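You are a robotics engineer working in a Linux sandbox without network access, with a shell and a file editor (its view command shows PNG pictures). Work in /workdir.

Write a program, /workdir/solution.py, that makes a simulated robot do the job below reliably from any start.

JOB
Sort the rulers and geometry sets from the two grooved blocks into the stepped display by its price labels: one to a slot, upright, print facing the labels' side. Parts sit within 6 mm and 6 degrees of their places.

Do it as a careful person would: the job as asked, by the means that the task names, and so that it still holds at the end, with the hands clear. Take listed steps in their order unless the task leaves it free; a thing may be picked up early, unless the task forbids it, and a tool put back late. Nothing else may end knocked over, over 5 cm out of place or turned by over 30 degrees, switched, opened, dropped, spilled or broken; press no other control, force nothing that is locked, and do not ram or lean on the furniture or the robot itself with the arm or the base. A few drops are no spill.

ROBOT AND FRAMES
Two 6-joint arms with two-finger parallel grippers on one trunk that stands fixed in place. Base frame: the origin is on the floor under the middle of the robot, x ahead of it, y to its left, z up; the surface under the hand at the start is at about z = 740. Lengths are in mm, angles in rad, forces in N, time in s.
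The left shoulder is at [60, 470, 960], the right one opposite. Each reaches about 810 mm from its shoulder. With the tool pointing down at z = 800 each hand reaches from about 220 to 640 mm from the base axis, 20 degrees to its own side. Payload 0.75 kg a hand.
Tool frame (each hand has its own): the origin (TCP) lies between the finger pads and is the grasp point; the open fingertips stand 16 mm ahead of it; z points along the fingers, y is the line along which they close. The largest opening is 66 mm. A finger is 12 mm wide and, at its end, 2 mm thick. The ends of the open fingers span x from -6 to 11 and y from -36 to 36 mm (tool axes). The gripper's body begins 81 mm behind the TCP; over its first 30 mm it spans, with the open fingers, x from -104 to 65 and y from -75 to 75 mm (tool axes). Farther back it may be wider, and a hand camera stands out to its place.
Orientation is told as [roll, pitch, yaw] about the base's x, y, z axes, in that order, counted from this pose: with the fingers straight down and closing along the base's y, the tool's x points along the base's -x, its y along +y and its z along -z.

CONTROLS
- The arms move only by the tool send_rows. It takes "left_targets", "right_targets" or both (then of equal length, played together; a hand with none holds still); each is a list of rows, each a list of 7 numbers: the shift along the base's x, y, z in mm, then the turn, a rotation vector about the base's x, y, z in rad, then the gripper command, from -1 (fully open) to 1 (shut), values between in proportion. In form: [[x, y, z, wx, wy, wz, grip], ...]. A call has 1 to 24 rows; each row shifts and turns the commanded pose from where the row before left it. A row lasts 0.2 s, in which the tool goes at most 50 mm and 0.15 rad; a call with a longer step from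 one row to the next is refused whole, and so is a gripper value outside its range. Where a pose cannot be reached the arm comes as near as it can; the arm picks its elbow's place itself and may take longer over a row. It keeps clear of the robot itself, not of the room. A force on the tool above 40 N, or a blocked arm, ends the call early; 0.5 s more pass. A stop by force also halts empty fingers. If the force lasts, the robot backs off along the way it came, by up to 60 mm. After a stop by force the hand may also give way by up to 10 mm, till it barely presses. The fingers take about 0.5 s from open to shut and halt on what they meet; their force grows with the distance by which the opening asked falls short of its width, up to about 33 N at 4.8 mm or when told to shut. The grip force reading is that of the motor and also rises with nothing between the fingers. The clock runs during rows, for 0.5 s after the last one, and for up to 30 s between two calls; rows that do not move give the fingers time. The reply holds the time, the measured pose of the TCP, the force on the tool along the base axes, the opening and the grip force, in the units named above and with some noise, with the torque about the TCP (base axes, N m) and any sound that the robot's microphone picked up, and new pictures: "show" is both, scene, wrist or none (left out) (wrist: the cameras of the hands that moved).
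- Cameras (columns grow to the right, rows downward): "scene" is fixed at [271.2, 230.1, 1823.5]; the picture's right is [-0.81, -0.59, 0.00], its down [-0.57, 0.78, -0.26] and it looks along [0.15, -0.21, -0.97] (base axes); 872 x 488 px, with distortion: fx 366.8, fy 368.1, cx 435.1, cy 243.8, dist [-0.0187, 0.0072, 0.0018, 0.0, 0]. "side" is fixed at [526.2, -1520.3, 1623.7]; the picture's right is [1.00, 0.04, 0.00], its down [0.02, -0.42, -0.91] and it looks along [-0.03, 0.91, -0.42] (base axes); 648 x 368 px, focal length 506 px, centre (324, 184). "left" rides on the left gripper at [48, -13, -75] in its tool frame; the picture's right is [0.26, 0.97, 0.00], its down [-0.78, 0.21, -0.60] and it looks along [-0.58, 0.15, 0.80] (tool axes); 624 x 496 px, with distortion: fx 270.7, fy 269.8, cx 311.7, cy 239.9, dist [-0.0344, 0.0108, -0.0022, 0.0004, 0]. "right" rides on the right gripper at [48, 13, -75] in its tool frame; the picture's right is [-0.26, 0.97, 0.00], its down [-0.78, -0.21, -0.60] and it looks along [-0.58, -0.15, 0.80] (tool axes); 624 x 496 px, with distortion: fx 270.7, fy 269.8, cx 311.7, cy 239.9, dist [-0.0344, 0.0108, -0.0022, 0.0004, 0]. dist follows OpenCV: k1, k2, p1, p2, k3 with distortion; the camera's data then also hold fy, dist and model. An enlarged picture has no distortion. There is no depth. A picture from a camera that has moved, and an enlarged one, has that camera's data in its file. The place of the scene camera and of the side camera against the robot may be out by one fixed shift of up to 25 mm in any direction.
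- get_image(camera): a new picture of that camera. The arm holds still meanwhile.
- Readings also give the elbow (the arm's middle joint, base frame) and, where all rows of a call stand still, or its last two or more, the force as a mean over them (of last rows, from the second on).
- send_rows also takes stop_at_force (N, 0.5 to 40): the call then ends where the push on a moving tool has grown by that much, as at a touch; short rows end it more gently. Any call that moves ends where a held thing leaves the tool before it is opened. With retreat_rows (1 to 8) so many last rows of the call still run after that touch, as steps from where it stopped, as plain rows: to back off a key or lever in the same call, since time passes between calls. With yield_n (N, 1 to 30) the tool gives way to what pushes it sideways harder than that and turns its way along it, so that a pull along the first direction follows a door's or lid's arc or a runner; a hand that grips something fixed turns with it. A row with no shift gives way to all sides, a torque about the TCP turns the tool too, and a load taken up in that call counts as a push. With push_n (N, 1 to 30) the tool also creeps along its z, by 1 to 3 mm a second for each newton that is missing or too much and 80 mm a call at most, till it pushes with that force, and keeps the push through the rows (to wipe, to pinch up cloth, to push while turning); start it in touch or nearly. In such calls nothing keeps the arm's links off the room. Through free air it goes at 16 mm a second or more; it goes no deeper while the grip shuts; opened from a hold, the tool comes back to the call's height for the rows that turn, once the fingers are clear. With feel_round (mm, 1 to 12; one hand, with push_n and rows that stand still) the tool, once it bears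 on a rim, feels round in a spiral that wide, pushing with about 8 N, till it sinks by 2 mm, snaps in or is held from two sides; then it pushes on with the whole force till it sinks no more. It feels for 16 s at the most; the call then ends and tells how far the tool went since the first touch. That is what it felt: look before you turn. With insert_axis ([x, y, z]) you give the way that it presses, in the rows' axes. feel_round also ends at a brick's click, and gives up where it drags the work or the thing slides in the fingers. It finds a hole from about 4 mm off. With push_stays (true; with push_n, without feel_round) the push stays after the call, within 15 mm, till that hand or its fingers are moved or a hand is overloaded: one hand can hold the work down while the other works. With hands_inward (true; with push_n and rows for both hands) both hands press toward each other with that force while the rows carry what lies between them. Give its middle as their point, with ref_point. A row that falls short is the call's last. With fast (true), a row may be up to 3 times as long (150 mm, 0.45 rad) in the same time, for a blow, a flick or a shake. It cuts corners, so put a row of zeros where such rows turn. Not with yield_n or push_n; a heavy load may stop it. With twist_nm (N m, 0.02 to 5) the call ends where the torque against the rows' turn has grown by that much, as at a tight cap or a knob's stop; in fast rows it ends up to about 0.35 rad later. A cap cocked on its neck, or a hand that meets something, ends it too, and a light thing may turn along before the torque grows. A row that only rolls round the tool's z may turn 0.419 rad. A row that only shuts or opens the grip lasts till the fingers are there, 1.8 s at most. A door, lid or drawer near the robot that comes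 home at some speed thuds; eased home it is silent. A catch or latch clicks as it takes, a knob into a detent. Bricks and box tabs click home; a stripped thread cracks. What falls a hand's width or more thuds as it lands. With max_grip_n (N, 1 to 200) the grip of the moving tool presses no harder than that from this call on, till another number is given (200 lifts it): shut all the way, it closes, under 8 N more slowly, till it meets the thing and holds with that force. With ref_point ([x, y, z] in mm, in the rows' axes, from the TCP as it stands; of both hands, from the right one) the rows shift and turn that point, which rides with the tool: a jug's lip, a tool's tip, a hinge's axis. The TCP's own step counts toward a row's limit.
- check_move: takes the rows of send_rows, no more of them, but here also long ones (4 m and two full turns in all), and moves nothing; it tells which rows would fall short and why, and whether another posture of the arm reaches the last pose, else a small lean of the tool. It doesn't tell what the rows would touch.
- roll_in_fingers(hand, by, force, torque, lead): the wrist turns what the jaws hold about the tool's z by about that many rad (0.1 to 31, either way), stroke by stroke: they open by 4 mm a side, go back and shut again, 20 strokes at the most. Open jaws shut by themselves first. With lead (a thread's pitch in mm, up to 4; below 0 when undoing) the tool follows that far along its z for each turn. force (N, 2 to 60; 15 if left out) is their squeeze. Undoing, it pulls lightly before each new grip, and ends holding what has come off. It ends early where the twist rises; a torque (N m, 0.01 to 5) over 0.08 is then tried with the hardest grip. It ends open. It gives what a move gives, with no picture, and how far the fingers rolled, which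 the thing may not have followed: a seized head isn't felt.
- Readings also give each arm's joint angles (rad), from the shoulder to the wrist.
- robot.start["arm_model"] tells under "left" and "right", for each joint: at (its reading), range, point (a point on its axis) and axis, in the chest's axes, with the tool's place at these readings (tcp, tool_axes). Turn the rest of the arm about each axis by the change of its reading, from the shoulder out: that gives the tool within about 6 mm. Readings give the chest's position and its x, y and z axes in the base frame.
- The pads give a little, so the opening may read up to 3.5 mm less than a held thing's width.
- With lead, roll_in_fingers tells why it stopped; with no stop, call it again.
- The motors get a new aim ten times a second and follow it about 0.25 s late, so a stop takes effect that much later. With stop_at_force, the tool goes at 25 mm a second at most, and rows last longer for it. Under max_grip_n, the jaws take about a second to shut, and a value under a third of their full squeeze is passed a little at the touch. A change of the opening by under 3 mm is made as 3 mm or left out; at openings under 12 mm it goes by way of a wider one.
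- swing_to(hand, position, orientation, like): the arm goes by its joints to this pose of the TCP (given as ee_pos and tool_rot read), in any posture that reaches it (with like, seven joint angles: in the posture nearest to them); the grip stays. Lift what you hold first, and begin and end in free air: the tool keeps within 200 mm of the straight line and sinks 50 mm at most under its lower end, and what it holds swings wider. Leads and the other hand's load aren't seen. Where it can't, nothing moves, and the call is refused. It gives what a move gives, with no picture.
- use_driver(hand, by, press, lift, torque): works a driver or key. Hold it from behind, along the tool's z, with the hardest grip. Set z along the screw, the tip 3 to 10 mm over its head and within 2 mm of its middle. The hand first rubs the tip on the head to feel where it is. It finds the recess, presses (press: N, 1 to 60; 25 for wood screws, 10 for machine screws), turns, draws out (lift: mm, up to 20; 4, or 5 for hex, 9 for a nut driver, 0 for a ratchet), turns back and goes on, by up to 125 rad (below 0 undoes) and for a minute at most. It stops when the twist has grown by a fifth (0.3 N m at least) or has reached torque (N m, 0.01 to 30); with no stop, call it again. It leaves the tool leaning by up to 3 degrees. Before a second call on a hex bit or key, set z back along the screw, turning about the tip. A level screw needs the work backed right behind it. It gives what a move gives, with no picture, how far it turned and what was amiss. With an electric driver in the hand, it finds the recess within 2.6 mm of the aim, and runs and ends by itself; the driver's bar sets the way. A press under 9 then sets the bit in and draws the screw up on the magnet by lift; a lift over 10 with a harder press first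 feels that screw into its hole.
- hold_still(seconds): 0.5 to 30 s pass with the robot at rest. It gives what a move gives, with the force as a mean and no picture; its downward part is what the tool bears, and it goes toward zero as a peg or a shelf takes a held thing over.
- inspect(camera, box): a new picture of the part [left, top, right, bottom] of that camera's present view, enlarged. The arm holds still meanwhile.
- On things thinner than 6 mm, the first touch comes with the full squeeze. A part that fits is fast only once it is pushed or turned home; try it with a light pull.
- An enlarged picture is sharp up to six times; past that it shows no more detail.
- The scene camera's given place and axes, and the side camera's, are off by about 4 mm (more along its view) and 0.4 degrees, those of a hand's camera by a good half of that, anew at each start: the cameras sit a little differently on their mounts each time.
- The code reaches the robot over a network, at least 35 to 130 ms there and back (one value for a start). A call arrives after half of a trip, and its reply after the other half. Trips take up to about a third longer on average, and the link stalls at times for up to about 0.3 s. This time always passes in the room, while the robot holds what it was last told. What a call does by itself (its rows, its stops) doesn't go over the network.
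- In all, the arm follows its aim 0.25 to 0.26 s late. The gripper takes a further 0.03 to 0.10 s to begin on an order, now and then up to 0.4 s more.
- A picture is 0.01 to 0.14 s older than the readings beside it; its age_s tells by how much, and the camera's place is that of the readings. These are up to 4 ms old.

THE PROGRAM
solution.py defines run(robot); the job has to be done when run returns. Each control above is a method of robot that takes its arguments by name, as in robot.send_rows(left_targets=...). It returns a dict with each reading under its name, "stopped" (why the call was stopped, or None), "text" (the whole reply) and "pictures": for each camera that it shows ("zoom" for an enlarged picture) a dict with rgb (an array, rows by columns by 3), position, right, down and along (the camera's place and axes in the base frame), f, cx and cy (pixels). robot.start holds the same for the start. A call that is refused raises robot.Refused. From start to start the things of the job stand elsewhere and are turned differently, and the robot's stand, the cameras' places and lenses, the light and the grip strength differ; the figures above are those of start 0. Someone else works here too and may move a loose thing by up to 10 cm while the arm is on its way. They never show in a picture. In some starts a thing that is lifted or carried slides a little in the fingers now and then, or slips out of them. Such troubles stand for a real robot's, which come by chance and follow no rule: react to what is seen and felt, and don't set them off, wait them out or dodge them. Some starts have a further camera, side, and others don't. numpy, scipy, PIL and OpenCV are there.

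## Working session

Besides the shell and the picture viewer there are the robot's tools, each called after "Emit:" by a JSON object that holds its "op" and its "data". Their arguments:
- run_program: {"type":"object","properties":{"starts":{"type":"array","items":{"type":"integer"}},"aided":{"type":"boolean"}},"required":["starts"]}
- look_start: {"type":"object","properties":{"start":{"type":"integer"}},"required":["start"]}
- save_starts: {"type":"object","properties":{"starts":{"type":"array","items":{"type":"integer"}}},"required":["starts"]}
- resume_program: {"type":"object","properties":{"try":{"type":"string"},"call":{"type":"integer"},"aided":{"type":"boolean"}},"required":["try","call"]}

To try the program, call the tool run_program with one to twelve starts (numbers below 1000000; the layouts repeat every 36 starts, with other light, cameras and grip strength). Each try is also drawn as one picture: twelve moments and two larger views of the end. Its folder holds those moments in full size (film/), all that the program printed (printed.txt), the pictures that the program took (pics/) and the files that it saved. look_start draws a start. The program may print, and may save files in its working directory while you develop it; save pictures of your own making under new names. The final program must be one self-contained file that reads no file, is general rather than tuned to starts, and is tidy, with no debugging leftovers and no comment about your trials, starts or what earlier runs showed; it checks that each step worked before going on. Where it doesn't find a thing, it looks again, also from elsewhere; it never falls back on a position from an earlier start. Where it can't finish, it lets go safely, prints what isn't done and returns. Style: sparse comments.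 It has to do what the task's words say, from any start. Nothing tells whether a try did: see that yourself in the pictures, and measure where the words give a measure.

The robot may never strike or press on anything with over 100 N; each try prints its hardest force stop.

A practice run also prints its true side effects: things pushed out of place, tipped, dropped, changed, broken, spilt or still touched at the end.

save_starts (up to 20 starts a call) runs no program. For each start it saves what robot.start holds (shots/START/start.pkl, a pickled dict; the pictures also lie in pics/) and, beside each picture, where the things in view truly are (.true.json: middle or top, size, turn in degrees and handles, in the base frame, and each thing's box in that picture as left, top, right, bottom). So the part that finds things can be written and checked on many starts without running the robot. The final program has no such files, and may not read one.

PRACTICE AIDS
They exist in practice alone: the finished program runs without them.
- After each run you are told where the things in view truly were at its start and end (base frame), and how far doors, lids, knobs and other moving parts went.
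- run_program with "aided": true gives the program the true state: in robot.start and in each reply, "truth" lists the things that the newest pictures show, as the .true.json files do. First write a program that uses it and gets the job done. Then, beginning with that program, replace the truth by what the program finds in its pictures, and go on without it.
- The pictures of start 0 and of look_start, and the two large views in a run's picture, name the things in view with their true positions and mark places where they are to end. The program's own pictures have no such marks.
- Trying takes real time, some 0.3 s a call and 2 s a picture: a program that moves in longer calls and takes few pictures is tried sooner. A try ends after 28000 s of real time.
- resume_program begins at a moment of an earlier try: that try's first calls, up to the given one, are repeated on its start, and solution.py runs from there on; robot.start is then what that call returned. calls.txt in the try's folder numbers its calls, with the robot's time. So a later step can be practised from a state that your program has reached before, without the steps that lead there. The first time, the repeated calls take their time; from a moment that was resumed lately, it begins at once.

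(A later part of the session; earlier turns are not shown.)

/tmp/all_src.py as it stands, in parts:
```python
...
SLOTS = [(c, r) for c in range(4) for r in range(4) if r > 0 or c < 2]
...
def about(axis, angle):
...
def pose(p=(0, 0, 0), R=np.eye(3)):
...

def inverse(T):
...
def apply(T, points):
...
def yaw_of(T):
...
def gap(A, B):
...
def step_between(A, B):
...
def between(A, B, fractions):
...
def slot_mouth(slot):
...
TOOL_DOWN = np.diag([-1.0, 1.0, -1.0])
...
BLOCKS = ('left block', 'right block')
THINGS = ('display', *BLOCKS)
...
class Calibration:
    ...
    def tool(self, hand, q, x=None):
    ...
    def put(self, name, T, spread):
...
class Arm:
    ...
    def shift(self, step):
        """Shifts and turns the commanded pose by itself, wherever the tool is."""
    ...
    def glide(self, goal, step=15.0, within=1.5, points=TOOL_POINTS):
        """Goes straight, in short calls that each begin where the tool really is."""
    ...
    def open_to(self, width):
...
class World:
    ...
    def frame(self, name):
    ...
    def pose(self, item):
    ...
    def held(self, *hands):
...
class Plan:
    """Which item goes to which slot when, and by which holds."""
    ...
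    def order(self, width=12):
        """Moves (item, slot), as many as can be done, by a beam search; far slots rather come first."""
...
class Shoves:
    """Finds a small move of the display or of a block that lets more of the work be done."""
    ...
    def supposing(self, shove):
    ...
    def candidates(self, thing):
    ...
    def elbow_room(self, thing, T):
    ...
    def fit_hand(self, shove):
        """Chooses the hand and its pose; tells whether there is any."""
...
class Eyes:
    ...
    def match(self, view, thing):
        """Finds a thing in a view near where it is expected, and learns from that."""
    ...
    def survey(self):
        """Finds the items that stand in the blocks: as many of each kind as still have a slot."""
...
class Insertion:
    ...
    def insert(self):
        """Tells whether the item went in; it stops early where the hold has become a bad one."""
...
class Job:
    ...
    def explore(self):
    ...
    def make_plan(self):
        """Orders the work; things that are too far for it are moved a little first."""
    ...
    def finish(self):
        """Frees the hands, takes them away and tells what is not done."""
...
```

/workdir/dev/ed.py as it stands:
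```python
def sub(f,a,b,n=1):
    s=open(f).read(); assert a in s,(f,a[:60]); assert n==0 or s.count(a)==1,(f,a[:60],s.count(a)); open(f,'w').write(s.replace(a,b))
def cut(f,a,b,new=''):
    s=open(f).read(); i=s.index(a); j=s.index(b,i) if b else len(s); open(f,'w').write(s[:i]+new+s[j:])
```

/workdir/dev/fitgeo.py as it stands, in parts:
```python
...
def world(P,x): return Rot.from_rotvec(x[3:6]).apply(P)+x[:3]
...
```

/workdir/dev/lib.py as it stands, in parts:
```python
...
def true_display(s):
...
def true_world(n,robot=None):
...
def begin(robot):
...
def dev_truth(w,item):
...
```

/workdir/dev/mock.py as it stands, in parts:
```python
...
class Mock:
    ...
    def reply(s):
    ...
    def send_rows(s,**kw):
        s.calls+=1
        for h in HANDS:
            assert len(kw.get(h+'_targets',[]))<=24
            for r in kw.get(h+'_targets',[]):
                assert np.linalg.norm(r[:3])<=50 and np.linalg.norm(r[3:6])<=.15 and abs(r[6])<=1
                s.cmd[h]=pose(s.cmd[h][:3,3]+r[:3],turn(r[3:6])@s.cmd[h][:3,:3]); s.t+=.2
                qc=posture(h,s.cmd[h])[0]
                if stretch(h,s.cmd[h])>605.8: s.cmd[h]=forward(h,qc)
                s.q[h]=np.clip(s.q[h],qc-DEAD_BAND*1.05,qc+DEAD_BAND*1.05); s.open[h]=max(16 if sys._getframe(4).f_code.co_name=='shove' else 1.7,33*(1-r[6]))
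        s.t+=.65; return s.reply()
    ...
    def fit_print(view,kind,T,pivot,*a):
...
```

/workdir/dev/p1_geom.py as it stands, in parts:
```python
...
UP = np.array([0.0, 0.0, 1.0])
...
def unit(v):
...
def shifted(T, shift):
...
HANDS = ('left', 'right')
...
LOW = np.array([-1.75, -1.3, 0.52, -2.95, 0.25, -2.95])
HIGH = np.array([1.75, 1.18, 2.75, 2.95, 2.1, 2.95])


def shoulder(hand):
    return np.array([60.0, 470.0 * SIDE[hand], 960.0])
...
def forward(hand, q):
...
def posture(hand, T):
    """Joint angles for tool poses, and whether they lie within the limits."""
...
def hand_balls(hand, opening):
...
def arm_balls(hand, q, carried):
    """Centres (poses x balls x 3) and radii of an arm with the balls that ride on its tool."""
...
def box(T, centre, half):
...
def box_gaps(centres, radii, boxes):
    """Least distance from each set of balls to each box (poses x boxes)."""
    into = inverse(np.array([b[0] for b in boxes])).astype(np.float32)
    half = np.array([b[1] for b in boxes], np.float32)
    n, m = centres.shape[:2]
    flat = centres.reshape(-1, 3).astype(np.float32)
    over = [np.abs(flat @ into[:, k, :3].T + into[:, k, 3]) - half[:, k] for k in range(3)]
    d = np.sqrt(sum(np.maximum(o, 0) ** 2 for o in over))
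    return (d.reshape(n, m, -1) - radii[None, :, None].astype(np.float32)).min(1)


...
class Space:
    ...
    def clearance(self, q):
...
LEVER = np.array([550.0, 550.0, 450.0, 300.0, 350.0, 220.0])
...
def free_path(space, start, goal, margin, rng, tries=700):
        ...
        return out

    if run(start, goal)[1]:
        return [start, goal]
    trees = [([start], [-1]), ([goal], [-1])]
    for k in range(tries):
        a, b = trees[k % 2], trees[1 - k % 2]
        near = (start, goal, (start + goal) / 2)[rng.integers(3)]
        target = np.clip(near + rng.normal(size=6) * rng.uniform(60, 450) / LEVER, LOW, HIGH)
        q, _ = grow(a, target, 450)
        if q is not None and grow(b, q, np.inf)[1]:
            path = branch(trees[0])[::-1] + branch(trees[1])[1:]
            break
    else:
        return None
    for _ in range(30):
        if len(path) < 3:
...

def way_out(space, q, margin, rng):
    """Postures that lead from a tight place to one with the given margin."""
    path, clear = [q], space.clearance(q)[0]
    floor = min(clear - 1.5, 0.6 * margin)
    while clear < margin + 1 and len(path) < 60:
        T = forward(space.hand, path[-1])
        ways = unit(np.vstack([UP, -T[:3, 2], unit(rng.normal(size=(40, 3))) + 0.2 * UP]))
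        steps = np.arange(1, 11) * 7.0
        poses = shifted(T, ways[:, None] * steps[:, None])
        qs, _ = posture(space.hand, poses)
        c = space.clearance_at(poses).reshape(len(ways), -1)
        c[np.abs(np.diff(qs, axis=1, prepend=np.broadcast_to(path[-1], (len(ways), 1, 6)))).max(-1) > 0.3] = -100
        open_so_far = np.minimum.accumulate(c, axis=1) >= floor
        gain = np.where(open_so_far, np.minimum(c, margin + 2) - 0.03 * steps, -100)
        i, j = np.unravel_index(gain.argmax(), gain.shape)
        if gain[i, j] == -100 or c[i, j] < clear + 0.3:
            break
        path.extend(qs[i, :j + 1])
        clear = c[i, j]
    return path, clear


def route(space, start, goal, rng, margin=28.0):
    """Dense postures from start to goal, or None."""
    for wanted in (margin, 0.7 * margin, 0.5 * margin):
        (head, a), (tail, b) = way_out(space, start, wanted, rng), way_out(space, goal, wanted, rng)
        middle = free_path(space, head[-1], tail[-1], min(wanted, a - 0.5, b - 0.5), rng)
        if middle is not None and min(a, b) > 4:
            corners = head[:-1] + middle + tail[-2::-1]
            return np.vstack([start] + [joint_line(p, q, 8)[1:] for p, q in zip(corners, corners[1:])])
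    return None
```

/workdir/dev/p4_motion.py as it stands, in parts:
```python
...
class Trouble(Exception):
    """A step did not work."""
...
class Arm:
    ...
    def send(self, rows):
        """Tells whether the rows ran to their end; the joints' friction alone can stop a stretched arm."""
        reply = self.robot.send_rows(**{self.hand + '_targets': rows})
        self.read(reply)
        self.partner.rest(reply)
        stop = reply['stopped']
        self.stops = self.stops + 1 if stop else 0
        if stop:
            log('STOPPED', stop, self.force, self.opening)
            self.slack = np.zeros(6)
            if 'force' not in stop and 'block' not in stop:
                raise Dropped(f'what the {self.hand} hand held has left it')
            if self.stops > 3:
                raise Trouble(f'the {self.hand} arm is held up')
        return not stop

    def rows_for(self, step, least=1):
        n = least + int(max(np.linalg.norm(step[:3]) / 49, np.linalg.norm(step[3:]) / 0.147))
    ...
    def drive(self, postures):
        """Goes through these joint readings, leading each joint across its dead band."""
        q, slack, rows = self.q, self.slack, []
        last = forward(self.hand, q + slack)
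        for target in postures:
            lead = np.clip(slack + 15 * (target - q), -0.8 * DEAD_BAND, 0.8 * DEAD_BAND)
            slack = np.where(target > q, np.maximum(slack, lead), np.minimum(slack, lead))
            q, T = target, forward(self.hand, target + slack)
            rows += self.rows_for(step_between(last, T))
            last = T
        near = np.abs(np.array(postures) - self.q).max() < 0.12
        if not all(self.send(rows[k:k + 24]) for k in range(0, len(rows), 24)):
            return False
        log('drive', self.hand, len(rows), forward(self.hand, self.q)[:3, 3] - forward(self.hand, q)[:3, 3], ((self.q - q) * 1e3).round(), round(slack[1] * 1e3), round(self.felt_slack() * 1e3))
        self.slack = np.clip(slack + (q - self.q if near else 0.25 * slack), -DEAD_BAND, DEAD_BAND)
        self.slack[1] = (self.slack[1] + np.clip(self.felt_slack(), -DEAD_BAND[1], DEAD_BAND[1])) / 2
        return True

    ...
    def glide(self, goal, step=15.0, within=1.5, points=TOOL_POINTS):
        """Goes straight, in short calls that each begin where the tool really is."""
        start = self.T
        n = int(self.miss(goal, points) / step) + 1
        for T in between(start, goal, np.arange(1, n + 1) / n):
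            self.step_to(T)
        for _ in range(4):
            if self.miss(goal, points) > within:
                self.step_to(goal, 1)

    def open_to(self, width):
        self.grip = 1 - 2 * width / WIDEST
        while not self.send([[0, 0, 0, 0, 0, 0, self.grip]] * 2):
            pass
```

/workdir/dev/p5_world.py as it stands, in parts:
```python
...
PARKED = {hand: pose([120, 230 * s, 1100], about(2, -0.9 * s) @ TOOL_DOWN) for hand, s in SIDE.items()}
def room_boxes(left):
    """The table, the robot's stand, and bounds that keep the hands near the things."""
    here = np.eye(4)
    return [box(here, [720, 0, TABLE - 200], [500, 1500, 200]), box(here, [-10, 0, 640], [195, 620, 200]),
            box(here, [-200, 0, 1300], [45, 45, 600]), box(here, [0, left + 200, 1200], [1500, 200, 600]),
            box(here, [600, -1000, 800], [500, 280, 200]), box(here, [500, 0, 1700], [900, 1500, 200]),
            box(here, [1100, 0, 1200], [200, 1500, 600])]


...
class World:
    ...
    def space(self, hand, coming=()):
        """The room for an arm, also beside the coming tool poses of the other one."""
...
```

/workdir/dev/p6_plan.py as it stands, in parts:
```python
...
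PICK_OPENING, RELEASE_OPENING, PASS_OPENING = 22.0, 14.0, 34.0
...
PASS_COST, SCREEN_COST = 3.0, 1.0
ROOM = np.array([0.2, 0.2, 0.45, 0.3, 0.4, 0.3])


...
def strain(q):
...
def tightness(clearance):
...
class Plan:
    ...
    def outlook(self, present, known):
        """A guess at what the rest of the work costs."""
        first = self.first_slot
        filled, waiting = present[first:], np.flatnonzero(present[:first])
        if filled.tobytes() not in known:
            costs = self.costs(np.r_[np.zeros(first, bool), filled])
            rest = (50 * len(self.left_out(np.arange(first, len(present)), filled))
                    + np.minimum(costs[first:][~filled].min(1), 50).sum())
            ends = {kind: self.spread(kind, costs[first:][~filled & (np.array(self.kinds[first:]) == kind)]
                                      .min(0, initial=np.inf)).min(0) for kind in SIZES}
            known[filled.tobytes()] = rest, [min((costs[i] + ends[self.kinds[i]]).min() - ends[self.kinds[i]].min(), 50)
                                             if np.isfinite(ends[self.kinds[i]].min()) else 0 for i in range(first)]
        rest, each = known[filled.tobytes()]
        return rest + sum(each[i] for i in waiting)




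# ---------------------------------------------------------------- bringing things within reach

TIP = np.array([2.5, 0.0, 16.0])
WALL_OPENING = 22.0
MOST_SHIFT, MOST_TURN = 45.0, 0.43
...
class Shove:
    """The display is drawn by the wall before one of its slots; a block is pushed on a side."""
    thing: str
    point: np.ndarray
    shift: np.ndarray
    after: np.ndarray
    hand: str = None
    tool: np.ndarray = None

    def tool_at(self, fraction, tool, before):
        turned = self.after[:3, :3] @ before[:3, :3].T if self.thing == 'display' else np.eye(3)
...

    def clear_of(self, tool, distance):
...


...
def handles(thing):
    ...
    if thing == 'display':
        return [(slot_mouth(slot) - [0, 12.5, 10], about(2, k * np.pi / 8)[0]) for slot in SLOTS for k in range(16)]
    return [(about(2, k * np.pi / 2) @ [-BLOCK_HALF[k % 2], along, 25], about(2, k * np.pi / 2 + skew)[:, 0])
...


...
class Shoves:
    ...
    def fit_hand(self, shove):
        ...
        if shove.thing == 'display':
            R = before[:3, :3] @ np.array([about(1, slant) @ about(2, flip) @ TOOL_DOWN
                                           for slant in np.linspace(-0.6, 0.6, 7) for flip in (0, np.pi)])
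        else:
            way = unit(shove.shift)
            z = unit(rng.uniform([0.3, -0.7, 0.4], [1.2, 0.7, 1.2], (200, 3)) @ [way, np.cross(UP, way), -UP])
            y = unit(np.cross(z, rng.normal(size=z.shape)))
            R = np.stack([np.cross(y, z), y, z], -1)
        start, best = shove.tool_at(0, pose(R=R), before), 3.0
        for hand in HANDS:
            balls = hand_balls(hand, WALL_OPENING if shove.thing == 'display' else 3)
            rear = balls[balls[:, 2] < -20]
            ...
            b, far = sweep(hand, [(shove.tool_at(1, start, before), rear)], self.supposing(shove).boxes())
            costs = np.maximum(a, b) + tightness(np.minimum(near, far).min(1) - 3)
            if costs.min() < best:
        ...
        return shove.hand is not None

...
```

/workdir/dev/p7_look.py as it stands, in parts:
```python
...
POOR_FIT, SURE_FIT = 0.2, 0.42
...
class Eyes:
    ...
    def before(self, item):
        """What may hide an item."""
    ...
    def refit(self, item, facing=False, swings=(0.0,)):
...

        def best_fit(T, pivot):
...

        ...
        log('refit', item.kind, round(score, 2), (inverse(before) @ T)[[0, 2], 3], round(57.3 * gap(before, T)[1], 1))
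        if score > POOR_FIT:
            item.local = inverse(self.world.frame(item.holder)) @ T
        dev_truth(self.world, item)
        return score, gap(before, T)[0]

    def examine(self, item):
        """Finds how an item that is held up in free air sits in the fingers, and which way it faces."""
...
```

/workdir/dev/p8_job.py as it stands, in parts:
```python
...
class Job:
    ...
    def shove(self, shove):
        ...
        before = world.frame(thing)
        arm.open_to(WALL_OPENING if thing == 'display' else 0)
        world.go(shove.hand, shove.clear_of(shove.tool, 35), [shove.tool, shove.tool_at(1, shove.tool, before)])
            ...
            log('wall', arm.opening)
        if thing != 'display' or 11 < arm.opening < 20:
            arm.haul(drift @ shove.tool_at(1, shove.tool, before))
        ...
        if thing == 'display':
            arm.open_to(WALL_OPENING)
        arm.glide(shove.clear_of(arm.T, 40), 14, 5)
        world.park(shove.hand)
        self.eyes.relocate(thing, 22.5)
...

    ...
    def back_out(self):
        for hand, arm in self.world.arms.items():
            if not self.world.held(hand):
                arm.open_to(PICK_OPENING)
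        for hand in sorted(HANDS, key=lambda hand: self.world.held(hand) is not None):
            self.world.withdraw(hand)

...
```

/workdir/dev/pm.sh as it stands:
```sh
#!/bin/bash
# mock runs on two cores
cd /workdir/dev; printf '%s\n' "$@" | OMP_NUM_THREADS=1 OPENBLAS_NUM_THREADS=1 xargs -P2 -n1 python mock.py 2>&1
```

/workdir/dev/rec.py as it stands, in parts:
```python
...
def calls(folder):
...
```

```bash
cd /workdir/dev; grep -h ' drive ' ../runs/01[78]_*/log.txt | python -c "
import sys,re,numpy as np
R=[]
for l in sys.stdin:
    m=re.match(r'(\d+) drive (\w+) (\d+) \[(.*?)\] \[(.*?)\]',l)
    if int(m.group(3))>4: R.append((np.linalg.norm(np.array(m.group(4).split(),float)),np.abs(np.array(m.group(5).split(),float)).max()))
R=np.array(R); print(len(R),np.percentile(R[:,0],[50,90,99,99.5,99.8]),np.percentile(R[:,1],[50,90,99,99.5,99.8]),np.sort(R[:,0])[-12:])
"
python - <<'E'
from ed import *
# signed distances
sub('p1_geom.py',"""    d = np.sqrt(sum(np.maximum(o, 0) ** 2 for o in over))
""","""    d = np.sqrt(sum(np.maximum(o, 0) ** 2 for o in over)) + np.minimum(np.maximum.reduce(over), 0)
""")
sub('p1_geom.py','"""Least distance from each set of balls to each box (poses x boxes)."""','"""Least distance from each set of balls to each box (poses x boxes); below zero inside it."""')
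sub('p1_geom.py',"HIGH = np.array([1.75, 1.18, 2.75, 2.95, 2.1, 2.95])\n","HIGH = np.array([1.75, 1.18, 2.75, 2.95, 2.1, 2.95])\n# Nearer to its limits than this, a joint is under strain.\nROOM = np.array([0.2, 0.2, 0.45, 0.3, 0.4, 0.3])\n")
sub('p6_plan.py',"ROOM = np.array([0.2, 0.2, 0.45, 0.3, 0.4, 0.3])\n","")
sub('p1_geom.py',"/ LEVER, LOW, HIGH)","/ LEVER, LOW + ROOM / 2, HIGH - ROOM / 2)")
cut('p1_geom.py',"def way_out(","def route(",'''def way_out(space, q, margin, rng):
    """Postures that lead from a tight place to one with the given margin."""
    path, clear = [q], space.clearance(q)[0]
    low, high, steps = np.minimum(LOW, q) - 0.02, np.maximum(HIGH, q) + 0.02, np.arange(1, 11)[:, None] * 7.0
    floor = min(clear - 1.5, 0.6 * margin)
    while clear < margin + 1 and len(path) < 90:
        here, T = path[-1], forward(space.hand, path[-1])
        ways = unit(np.vstack([UP, -T[:3, 2], unit(rng.normal(size=(40, 3))) + 0.2 * UP]))
        qs = posture(space.hand, shifted(T, ways[:, None] * steps))[0]
        if clear < 0.4 * margin:
            qs = np.vstack([qs, here + unit(rng.normal(size=(40, 1, 6))) * steps / LEVER])
        jumps = np.abs(np.diff(qs, axis=1, prepend=np.broadcast_to(here, (len(qs), 1, 6))))
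        ok = ((qs >= low) & (qs <= high) & (jumps < 0.3)).all(-1)
        c = np.where(ok, space.clearance(qs.reshape(-1, 6)).reshape(ok.shape), -np.inf)
        gain = np.where(np.minimum.accumulate(c, axis=1) >= floor, np.minimum(c, margin + 2) - 0.03 * steps.T, -np.inf)
        gain[len(ways):] -= 3
        i, j = np.unravel_index(gain.argmax(), gain.shape)
        if np.isinf(gain[i, j]) or c[i, j] < clear + 0.3:
            break
        path.extend(qs[i, :j + 1])
        clear = c[i, j]
    return path, clear


''')
sub('p5_world.py','''    """The table, the robot's stand, and bounds that keep the hands near the things."""''','''    """The table, the robot's stand with the arms' bases, and bounds that keep the hands near the things."""''')
sub('p5_world.py',"""            box(here, [1100, 0, 1200], [200, 1500, 600])]""","""            box(here, [1100, 0, 1200], [200, 1500, 600]),
            *(box(here, shoulder(hand) - [25, 0, 55], [115, 90, 60]) for hand in HANDS)]""")
E
python t40.py; cat t30.py
python - <<'E'
from lib import *
from rec import calls
for f,n,h in (('016_start4',68,'right'),('018_start47',70,'right'),('018_start50',64,'right'),('018_start57',70,'right'),('018_start74',655,'left')):
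    r=calls('../runs/'+f)[n][3]; q=np.delete(r[h+'_joint angles'],2); c,rr=arm_balls(h,q,hand_balls(h,r[h+'_opening']))
    print(f,box_gaps(c[:,:-3],rr[:-3],room_boxes(600)[-2:]).min())
for h in HANDS:
    c,rr=arm_balls(h,posture(h,PARKED[h])[0],hand_balls(h,66)); print(box_gaps(c[:,:-3],rr[:-3],room_boxes(600)[-2:]).min())
E
```

```text
2118 [ 6.75721152 13.77874007 22.04746457 23.11913463 36.75916677] [ 35.     89.    176.49  213.32  838.838] [ 23.05168107  23.21421978  23.57180519  23.98103417  24.45669642
  25.32686321  25.91929783  40.07056276  69.10803137  88.63323304
 267.69762793 343.21733639]
[ 0.67  0.9   0.31  0.22  1.73 -0.8 ] [16.21] [[ 98. 237. 462. 337. 720. 261. 324. 136.  69.  33.  16.  29. 287. 211.  57.  42.  75. 101.  74.  33.  39.  63.  24.  46.  42.  60.  75.]]
3 22.43988037109375 [ 0.66  0.87  0.32  0.22  1.75 -0.8 ] [-1.53  7.11 11.96]
4 23.76091957092285 [ 0.65  0.84  0.39  0.22  1.71 -0.82] [-0.27 10.2   9.71]
3 22.956167221069336 [ 0.65  0.85  0.38  0.22  1.72 -0.82] [ 2.03 10.8   7.45]
167 0.45336127281188965
[ 0.69  0.52  1.65 -0.05  2.2  -0.09] [-37.07] [[137. 120. 436. 852. 373. 271. 460. 267. 171. 143. 122. 112. 521.  92. 465. -37.]]
12 30.74957275390625 [0.8  0.31 1.86 0.07 2.19 0.01] [-67.93  -1.95  34.11]
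12 30.640594482421875 [0.79 0.3  1.87 0.06 2.19 0.  ] [-67.2   -8.62  35.98]
12 30.626068115234375 [0.79 0.31 1.87 0.06 2.18 0.01] [-68.32  -5.62  32.67]
87 0.04385948181152344
from lib import *
if 'CD' in os.environ: BEARING.update(display=float(os.environ['CD']),block=float(os.environ['CB']))
for s in map(int,sys.argv[1:]):
    w=true_world(s); origin={n:w.frame(n) for n in THINGS}; P=Plan(w); m=P.order(); out=[14-len(m),P.things_in_the_way()]; t=time.time()
    rng=np.random.default_rng(int(os.environ.get('SEED',0)))
    for k in range(6):
        if len(m)==14: break
        sh=Shoves(P,origin).best(len(m))
        if sh is None: out.append('NONE'); break
        w.calibration.put(sh.thing,nudged(sh.after,rng.normal(size=6)*[2,2,0,0,0,.012]*('SEED' in os.environ)),1); P=Plan(w,P); m=P.order(); d,a=gap(sh.after,origin[sh.thing])
        out.append(f"| {sh.thing[0]}{np.linalg.norm(sh.shift):.0f}{sh.hand[0].upper()} {d:.0f}mm {np.degrees(a):.0f}d ->{14-len(m)}")
    print(s,round(time.time()-t),*out,flush=True)
016_start4 -2.24115
018_start47 -20.219528
018_start50 4.620285
018_start57 -22.543915
018_start74 -6.6063232
172.73758
172.73758
```

```bash
cd /workdir/dev; python - <<'E'
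from ed import *
sub('p4_motion.py',"""                raise Trouble(f'the {self.hand} arm is held up')
        return not stop
""","""                raise Trouble(f'the {self.hand} arm is held up')
        log('SHORT', [v for k, v in reply.items() if 'out of reach' in k]) if 'out of reach' in ' '.join(reply) else 0
        return not stop and not any('out of reach' in name for name in reply)
""")
sub('p4_motion.py',"""        q, slack, rows = self.q, self.slack, []
        last = forward(self.hand, q + slack)
""","""        q, slack, rows, due = self.q, self.slack, [], []
        last = forward(self.hand, q + slack)
""")
sub('p4_motion.py',"""            rows += self.rows_for(step_between(last, T))
            last = T
        near = np.abs(np.array(postures) - self.q).max() < 0.12
        if not all(self.send(rows[k:k + 24]) for k in range(0, len(rows), 24)):
            return False
""","""            new = self.rows_for(step_between(last, T))
            rows += new
            due += list(between(last, T, np.arange(1, len(new) + 1) / len(new)))
            last = T
        near = np.abs(np.array(postures) - self.q).max() < 0.12
        for k in range(0, len(rows), 24):
            if not self.send(rows[k:k + 24]) or gap(forward(self.hand, self.q), due[k:k + 24][-1])[0] > 45:
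                log('BROKE OFF', gap(forward(self.hand, self.q), due[k:k + 24][-1]))
                return False
""")
sub('p4_motion.py',"""        while not self.send([[0, 0, 0, 0, 0, 0, self.grip]] * 2):
            pass
""","""        for _ in range(4):
            if self.send([[0, 0, 0, 0, 0, 0, self.grip]] * 2):
                return
""")
# refit: a far move needs a better fit
sub('p7_look.py',"""        if score > POOR_FIT:
            item.local = inverse(self.world.frame(item.holder)) @ T
        dev_truth(self.world, item)
        return score, gap(before, T)[0]
""","""        moved = gap(before, T)[0]
        # The farther off a fit lies, the better it has to be.
        if score < min(POOR_FIT + moved / 200, 0.9 * SURE_FIT) and not turned:
            return 0.0, moved
        item.local = inverse(self.world.frame(item.holder)) @ T
        dev_truth(self.world, item)
        return score, moved
""")
E
sed -n '/def refit/,/def examine/p' p7_look.py
```

```text
    def refit(self, item, facing=False, swings=(0.0,)):
        """Corrects a held item's place in the fingers by one picture; gives the fit and how far the foot moved."""
        wide, before = len(swings) > 1, self.world.pose(item)
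        view = self.photograph(OTHER[item.holder]) if wide else self.portrait(OTHER[item.holder], item)
        pivot = apply(inverse(item.local), PAD) * [1, 0, 1]

        def best_fit(T, pivot):
            return max((fit_print(view, item.kind, T @ pose(pivot, about(1, swing)) @ pose(-pivot), pivot,
                                  self.before(item), 40 if wide else 16) for swing in swings), key=lambda f: f[1])

        T, score = best_fit(before, pivot)
        if facing:
            mirrored, rival = best_fit(turned_over(before), pivot * [-1, 1, 1])
            log('facing', round(score, 2), round(rival, 2), round(item.trust, 2))
            item.trust += score - rival if max(score, rival) > POOR_FIT else 0
            if item.trust < 0:
                T, score, item.trust = mirrored, rival, -item.trust
        log('refit', item.kind, round(score, 2), (inverse(before) @ T)[[0, 2], 3], round(57.3 * gap(before, T)[1], 1))
        moved = gap(before, T)[0]
        # The farther off a fit lies, the better it has to be.
        if score < min(POOR_FIT + moved / 200, 0.9 * SURE_FIT) and not turned:
            return 0.0, moved
        item.local = inverse(self.world.frame(item.holder)) @ T
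        dev_truth(self.world, item)
        return score, moved

    def examine(self, item):
```

```bash
cd /workdir/dev; python - <<'E'
from ed import *
cut('p7_look.py',"        def best_fit(T, pivot):","        T, score = best_fit(before, pivot)",'''        def best_fit(T, pivot):
            found, score = max((fit_print(view, item.kind, T @ pose(pivot, about(1, swing)) @ pose(-pivot), pivot,
                                          self.before(item), 40 if wide else 16) for swing in swings), key=lambda f: f[1])
            # The farther off a fit lies, the better it has to be.
            return found, score - np.clip((gap(T, found)[0] - 6) / 150, 0, 0.18)

''')
cut('p7_look.py',"        moved = gap(before, T)[0]\n","    def examine(",'''        if score > POOR_FIT:
            item.local = inverse(self.world.frame(item.holder)) @ T
        dev_truth(self.world, item)
        return score, gap(before, T)[0]

''')
# the display is drawn by its top step
sub('p6_plan.py',"WALL_OPENING = 22.0","STEP_WIDTH, STEP_OPENING = 42.0, 58.0")
sub('p6_plan.py','"""The display is drawn by the wall before one of its slots; a block is pushed on a side."""','"""The display is gripped by its top step and drawn; a block is pushed on a side."""')
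sub('p6_plan.py',"return [(slot_mouth(slot) - [0, 12.5, 10], about(2, k * np.pi / 8)[0]) for slot in SLOTS for k in range(16)]",
"return [([x, STEP_Y[-1], STEP_Z[-1] - 9], about(2, k * np.pi / 12)[0]) for x in np.linspace(-168, 168, 9) for k in range(24)]")
sub('p6_plan.py',"np.linspace(-0.6, 0.6, 7)","np.linspace(-0.8, 0.8, 9)")
sub('p6_plan.py',"hand_balls(hand, WALL_OPENING if","hand_balls(hand, STEP_OPENING if")
sub('p6_plan.py',"        return rest + sum(each[i] for i in waiting)\n\n\n\n\n","        return rest + sum(each[i] for i in waiting)\n\n\n")
sub('p8_job.py',"arm.open_to(WALL_OPENING if thing","arm.open_to(STEP_OPENING if thing")
sub('p8_job.py',"if thing != 'display' or 11 < arm.opening < 20:","if thing != 'display' or abs(arm.opening + 1 - STEP_WIDTH) < 5:")
sub('p8_job.py',"            arm.open_to(WALL_OPENING)\n        arm.glide(shove.clear_of(arm.T, 40), 14, 5)\n","            arm.open_to(STEP_OPENING)\n        arm.glide(shove.clear_of(arm.T, 40), 14, 5)\n")
sub('p8_job.py',"""            if not self.world.held(hand):
                arm.open_to(PICK_OPENING)
""","""            if not self.world.held(hand) and arm.grip > 0.9:
                arm.open_to(np.clip(arm.opening + 18, PICK_OPENING, WIDEST))
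""")
sub('mock.py',"max(16 if","max(41 if")
E
(OMP_NUM_THREADS=1 python t30.py 0 1 2 3 4 5 6 7 8 9 10 11 12 > /tmp/v.txt 2>&1 &) ; OMP_NUM_THREADS=1 timeout 560 python t30.py 13 14 15 16 17 18 19 20 21 22 23 24 25; sleep 5; cat /tmp/v.txt
```

```text
13 0 0 []
14 20 5 ['display'] | d30R 30mm 0d ->4 | d18R 28mm 3d ->3 | r64R 34mm 16d ->3 NONE
15 4 2 ['display'] | d42R 40mm 4d ->0
16 0 0 []
17 0 0 []
18 0 0 []
19 4 2 ['right block'] | r64R 34mm 16d ->0
20 0 0 []
21 0 0 []
22 0 0 []
23 0 0 []
24 0 0 []
25 0 0 []
0 14 3 ['display'] | d64L 36mm 12d ->1 | d54L 36mm 23d ->0
1 4 2 ['display'] | d54R 38mm 10d ->0
2 4 1 ['display'] | d74L 34mm 16d ->0
3 12 4 ['display'] | d74L 34mm 16d ->1 | d18L 42mm 20d ->0
4 0 0 []
5 0 0 []
6 5 2 ['right block'] | r64R 34mm 16d ->0
7 0 0 []
```

```bash
cd /workdir/dev; sleep 20; tail -5 /tmp/v.txt; cat > t46.py <<'E'
from lib import *
for s in map(int,sys.argv[1:]):
    w=true_world(s); origin={n:w.frame(n) for n in THINGS}; P=Plan(w); m=P.order(); S=Shoves(P,origin); T=w.frame('display')
    print(s,T[:2,3],np.degrees(yaw_of(T)),len(m),[x for x in SLOTS if x not in [b for a,b in m]],[(n,w.frame(n)[:2,3],np.degrees(yaw_of(w.frame(n))).round()) for n in BLOCKS])
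    room=min(S.elbow_room('display',T),8)-1; n=0
    for gain,sh in S.candidates('display')[:int(os.environ.get('N',400))]:
        er=S.elbow_room('display',sh.after)
        if er<=room: continue
        ok=S.fit_hand(sh); d,a=gap(sh.after,T); n+=1
        if ok or n<8:
            Q=Plan(S.supposing(sh),P)
            print(round(gain,1),apply(inverse(T),sh.point).round(),sh.shift.round(),(sh.after[:2,3]-T[:2,3]).round(),np.degrees(yaw_of(sh.after)-yaw_of(T)).round(),round(er),sh.hand,len(Q.order(4)))
        if n>int(os.environ.get('M',25)): break
E
python t46.py 14
```

```text
8 13 3 ['display'] | r64R 35mm 16d ->2 | d18R 16mm 2d ->1 | d54L 33mm 9d ->0
9 0 0 []
10 0 0 []
11 11 2 ['display'] | d30R 30mm 1d ->2 | d30R 41mm 7d ->0
12 0 0 []
14 [563.  65.] -101.0 9 [(0, 2), (0, 3), (1, 2), (1, 3), (2, 3)] [('left block', array([469.42, 399.18]), np.float64(-100.0)), ('right block', array([ 532.21, -270.53]), np.float64(-95.0))]
-518.4 [-126.   63.   88.] [-63.  12.   0.] [-36.  -5.] 13.0 45 None 14
-518.4 [-126.   63.   88.] [-67.  32.   0.] [-33.  12.] 16.0 28 None 14
-518.2 [-84.  63.  88.] [-49.  24.   0.] [-34.  10.] 11.0 33 None 14
-514.8 [-168.   63.   88.] [-64.  -4.   0.] [-32. -21.] 11.0 31 None 14
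-514.7 [-84.  63.  88.] [-41.  35.   0.] [-25.  21.] 12.0 22 None 14
-514.3 [-126.   63.   88.] [-53.  10.   0.] [-31.  -5.] 11.0 47 None 14
-514.3 [-168.   63.   88.] [-63.  12.   0.] [-27.  -6.] 13.0 45 None 13
```

```bash
cd /workdir/dev; python - <<'E'
from ed import *
sub('p6_plan.py',"""np.array([about(1, slant) @ about(2, flip) @ TOOL_DOWN
                                           for slant in np.linspace(-0.8, 0.8, 9) for flip in (0, np.pi)])""","""np.array([about(0, tilt) @ about(1, slant) @ about(2, flip) @ TOOL_DOWN for tilt in (0, 0.12)
                                           for slant in np.linspace(-1, 1, 11) for flip in (0, np.pi)])""")
sub('t30.py',"""{np.degrees(a):.0f}d""","""{np.degrees(a):.0f}d {apply(inverse(P0),sh.point)[0]:.0f} {sh.shift[:2].round()} {(P0[:3,:3].T@sh.tool[:3,2]).round(2)}""")
sub('t30.py',"        w.calibration.put(","        P0=w.frame(sh.thing); w.calibration.put(")
E
(OMP_NUM_THREADS=1 python t30.py 0 1 2 3 > /tmp/v.txt 2>&1 &) ; OMP_NUM_THREADS=1 timeout 560 python t30.py 14 8 11 15; sleep 5; cat /tmp/v.txt; python - <<'E'
from lib import *
for s in range(26):
    T=true_display(s); print(s,T[:2,3].round(),np.degrees(yaw_of(T)).round(),end=' | ')
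E
```

```text
14 8 5 ['display'] | d30R 29mm 1d 126 [-2. 30.] [-0.56  0.1  -0.82] ->3 | d54L 35mm 9d -168 [-51. -19.] [ 0.39  0.11 -0.91] ->0
8 3 3 ['display'] | d54L 35mm 11d -84 [-50.  21.] [ 0.56  0.1  -0.82] ->0
11 4 2 ['display'] | d64L 36mm 13d -126 [-62.  15.] [ 0.56  0.1  -0.82] ->0
15 3 2 ['display'] | d42R 40mm 4d -84 [-41.   7.] [-0.56 -0.   -0.83] ->0
0 10 3 ['display'] | d74L 36mm 16d -126 [-65.  35.] [ 0.39  0.11 -0.91] ->0
1 4 2 ['display'] | d54R 38mm 10d -84 [-52.  13.] [ 0.39  0.   -0.92] ->0
2 4 1 ['display'] | d74L 34mm 16d 126 [-73. -10.] [-0.39  0.   -0.92] ->0
0 [573.  28.] -88.0 | 1 [564.  52.] 91.0 | 2 [557.  18.] 68.0 | 3 [574. 115.] 59.0 | 4 [455. -30.] 166.0 | 5 [505.  70.] -91.0 | 6 [502.  71.] 24.0 | 7 [440.  56.] -98.0 | 8 [539.  59.] -98.0 | 9 [551.  65.] -90.0 | 10 [493.  64.] -97.0 | 11 [529.  67.] -104.0 | 12 [457. 104.] -171.0 | 13 [457.  52.] 8.0 | 14 [563.  65.] -101.0 | 15 [441.  10.] -129.0 | 16 [493.   3.] -162.0 | 17 [460.  33.] 173.0 | 18 [404.  27.] 95.0 | 19 [474.  71.] -96.0 | 20 [485.  67.] -87.0 | 21 [503.  68.] 77.0 | 22 [457. 159.] -179.0 | 23 [453.  22.] -99.0 | 24 [484.  27.] -90.0 | 25 [493.  27.] -87.0 | 
```

```bash
cd /workdir/dev; python - <<'E'
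from ed import *
cut('p6_plan.py',"            R = before[:3, :3] @ np.array([about(0, tilt)","        else:\n            way = unit(shove.shift)","""            leans = np.array(list(itertools.product((-0.12, 0, 0.12), np.linspace(-1, 1, 11), (0, np.pi))))
            R = before[:3, :3] @ about(0, leans[:, 0]) @ about(1, leans[:, 1]) @ about(2, leans[:, 2]) @ TOOL_DOWN
            dislike = leans ** 2 @ [25, 0.4, 0]
""")
sub('p6_plan.py',"            R = np.stack([np.cross(y, z), y, z], -1)\n","            R, dislike = np.stack([np.cross(y, z), y, z], -1), 0\n")
sub('p6_plan.py',"costs = np.maximum(a, b) + tightness(np.minimum(near, far).min(1) - 3)","costs = dislike + np.maximum(a, b) + tightness(np.minimum(near, far).min(1) - 3)")
sub('p6_plan.py',"STEP_Z[-1] - 9]","STEP_Z[-1] - 8.5]")
E
cat > ../solution.py <<'E'
import sys
sys.path.insert(0,'/workdir/dev')
import lib
def run(robot):
    job=lib.Job(lib.begin(robot)); job.explore(); job.eyes.survey(); job.make_plan(); job.finish()
E
cat stub_job.txt; ./pm.sh 14 8; grep -E 'SHOVE|PLAN|SHORT|BROKE' /tmp/mk/14/log.txt
```

```text
import sys; sys.path.insert(0,'/workdir/dev')
import lib
def run(robot): lib.run(lib.begin(robot))
14 of 14 slots are filled.
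8 placed 14 shoves 1 sim 1449 calls 695 pics 135 cpu 39
14 of 14 slots are filled.
14 placed 14 shoves 2 sim 1501 calls 728 pics 136 cpu 44
77 PLAN 9 14
77 SHOVE display right [600.8 -70.3 828.5] [-2.1 29.9  0. ] [-5.4 29.   0.   0.   0.   1.4]
99 PLAN 11 14
99 SHOVE display left [647.8 248.8 828.5] [-50.6 -18.9   0. ] [-29.5 -29.8   0.    0.    0.    7.6]
126 PLAN 14 14
```

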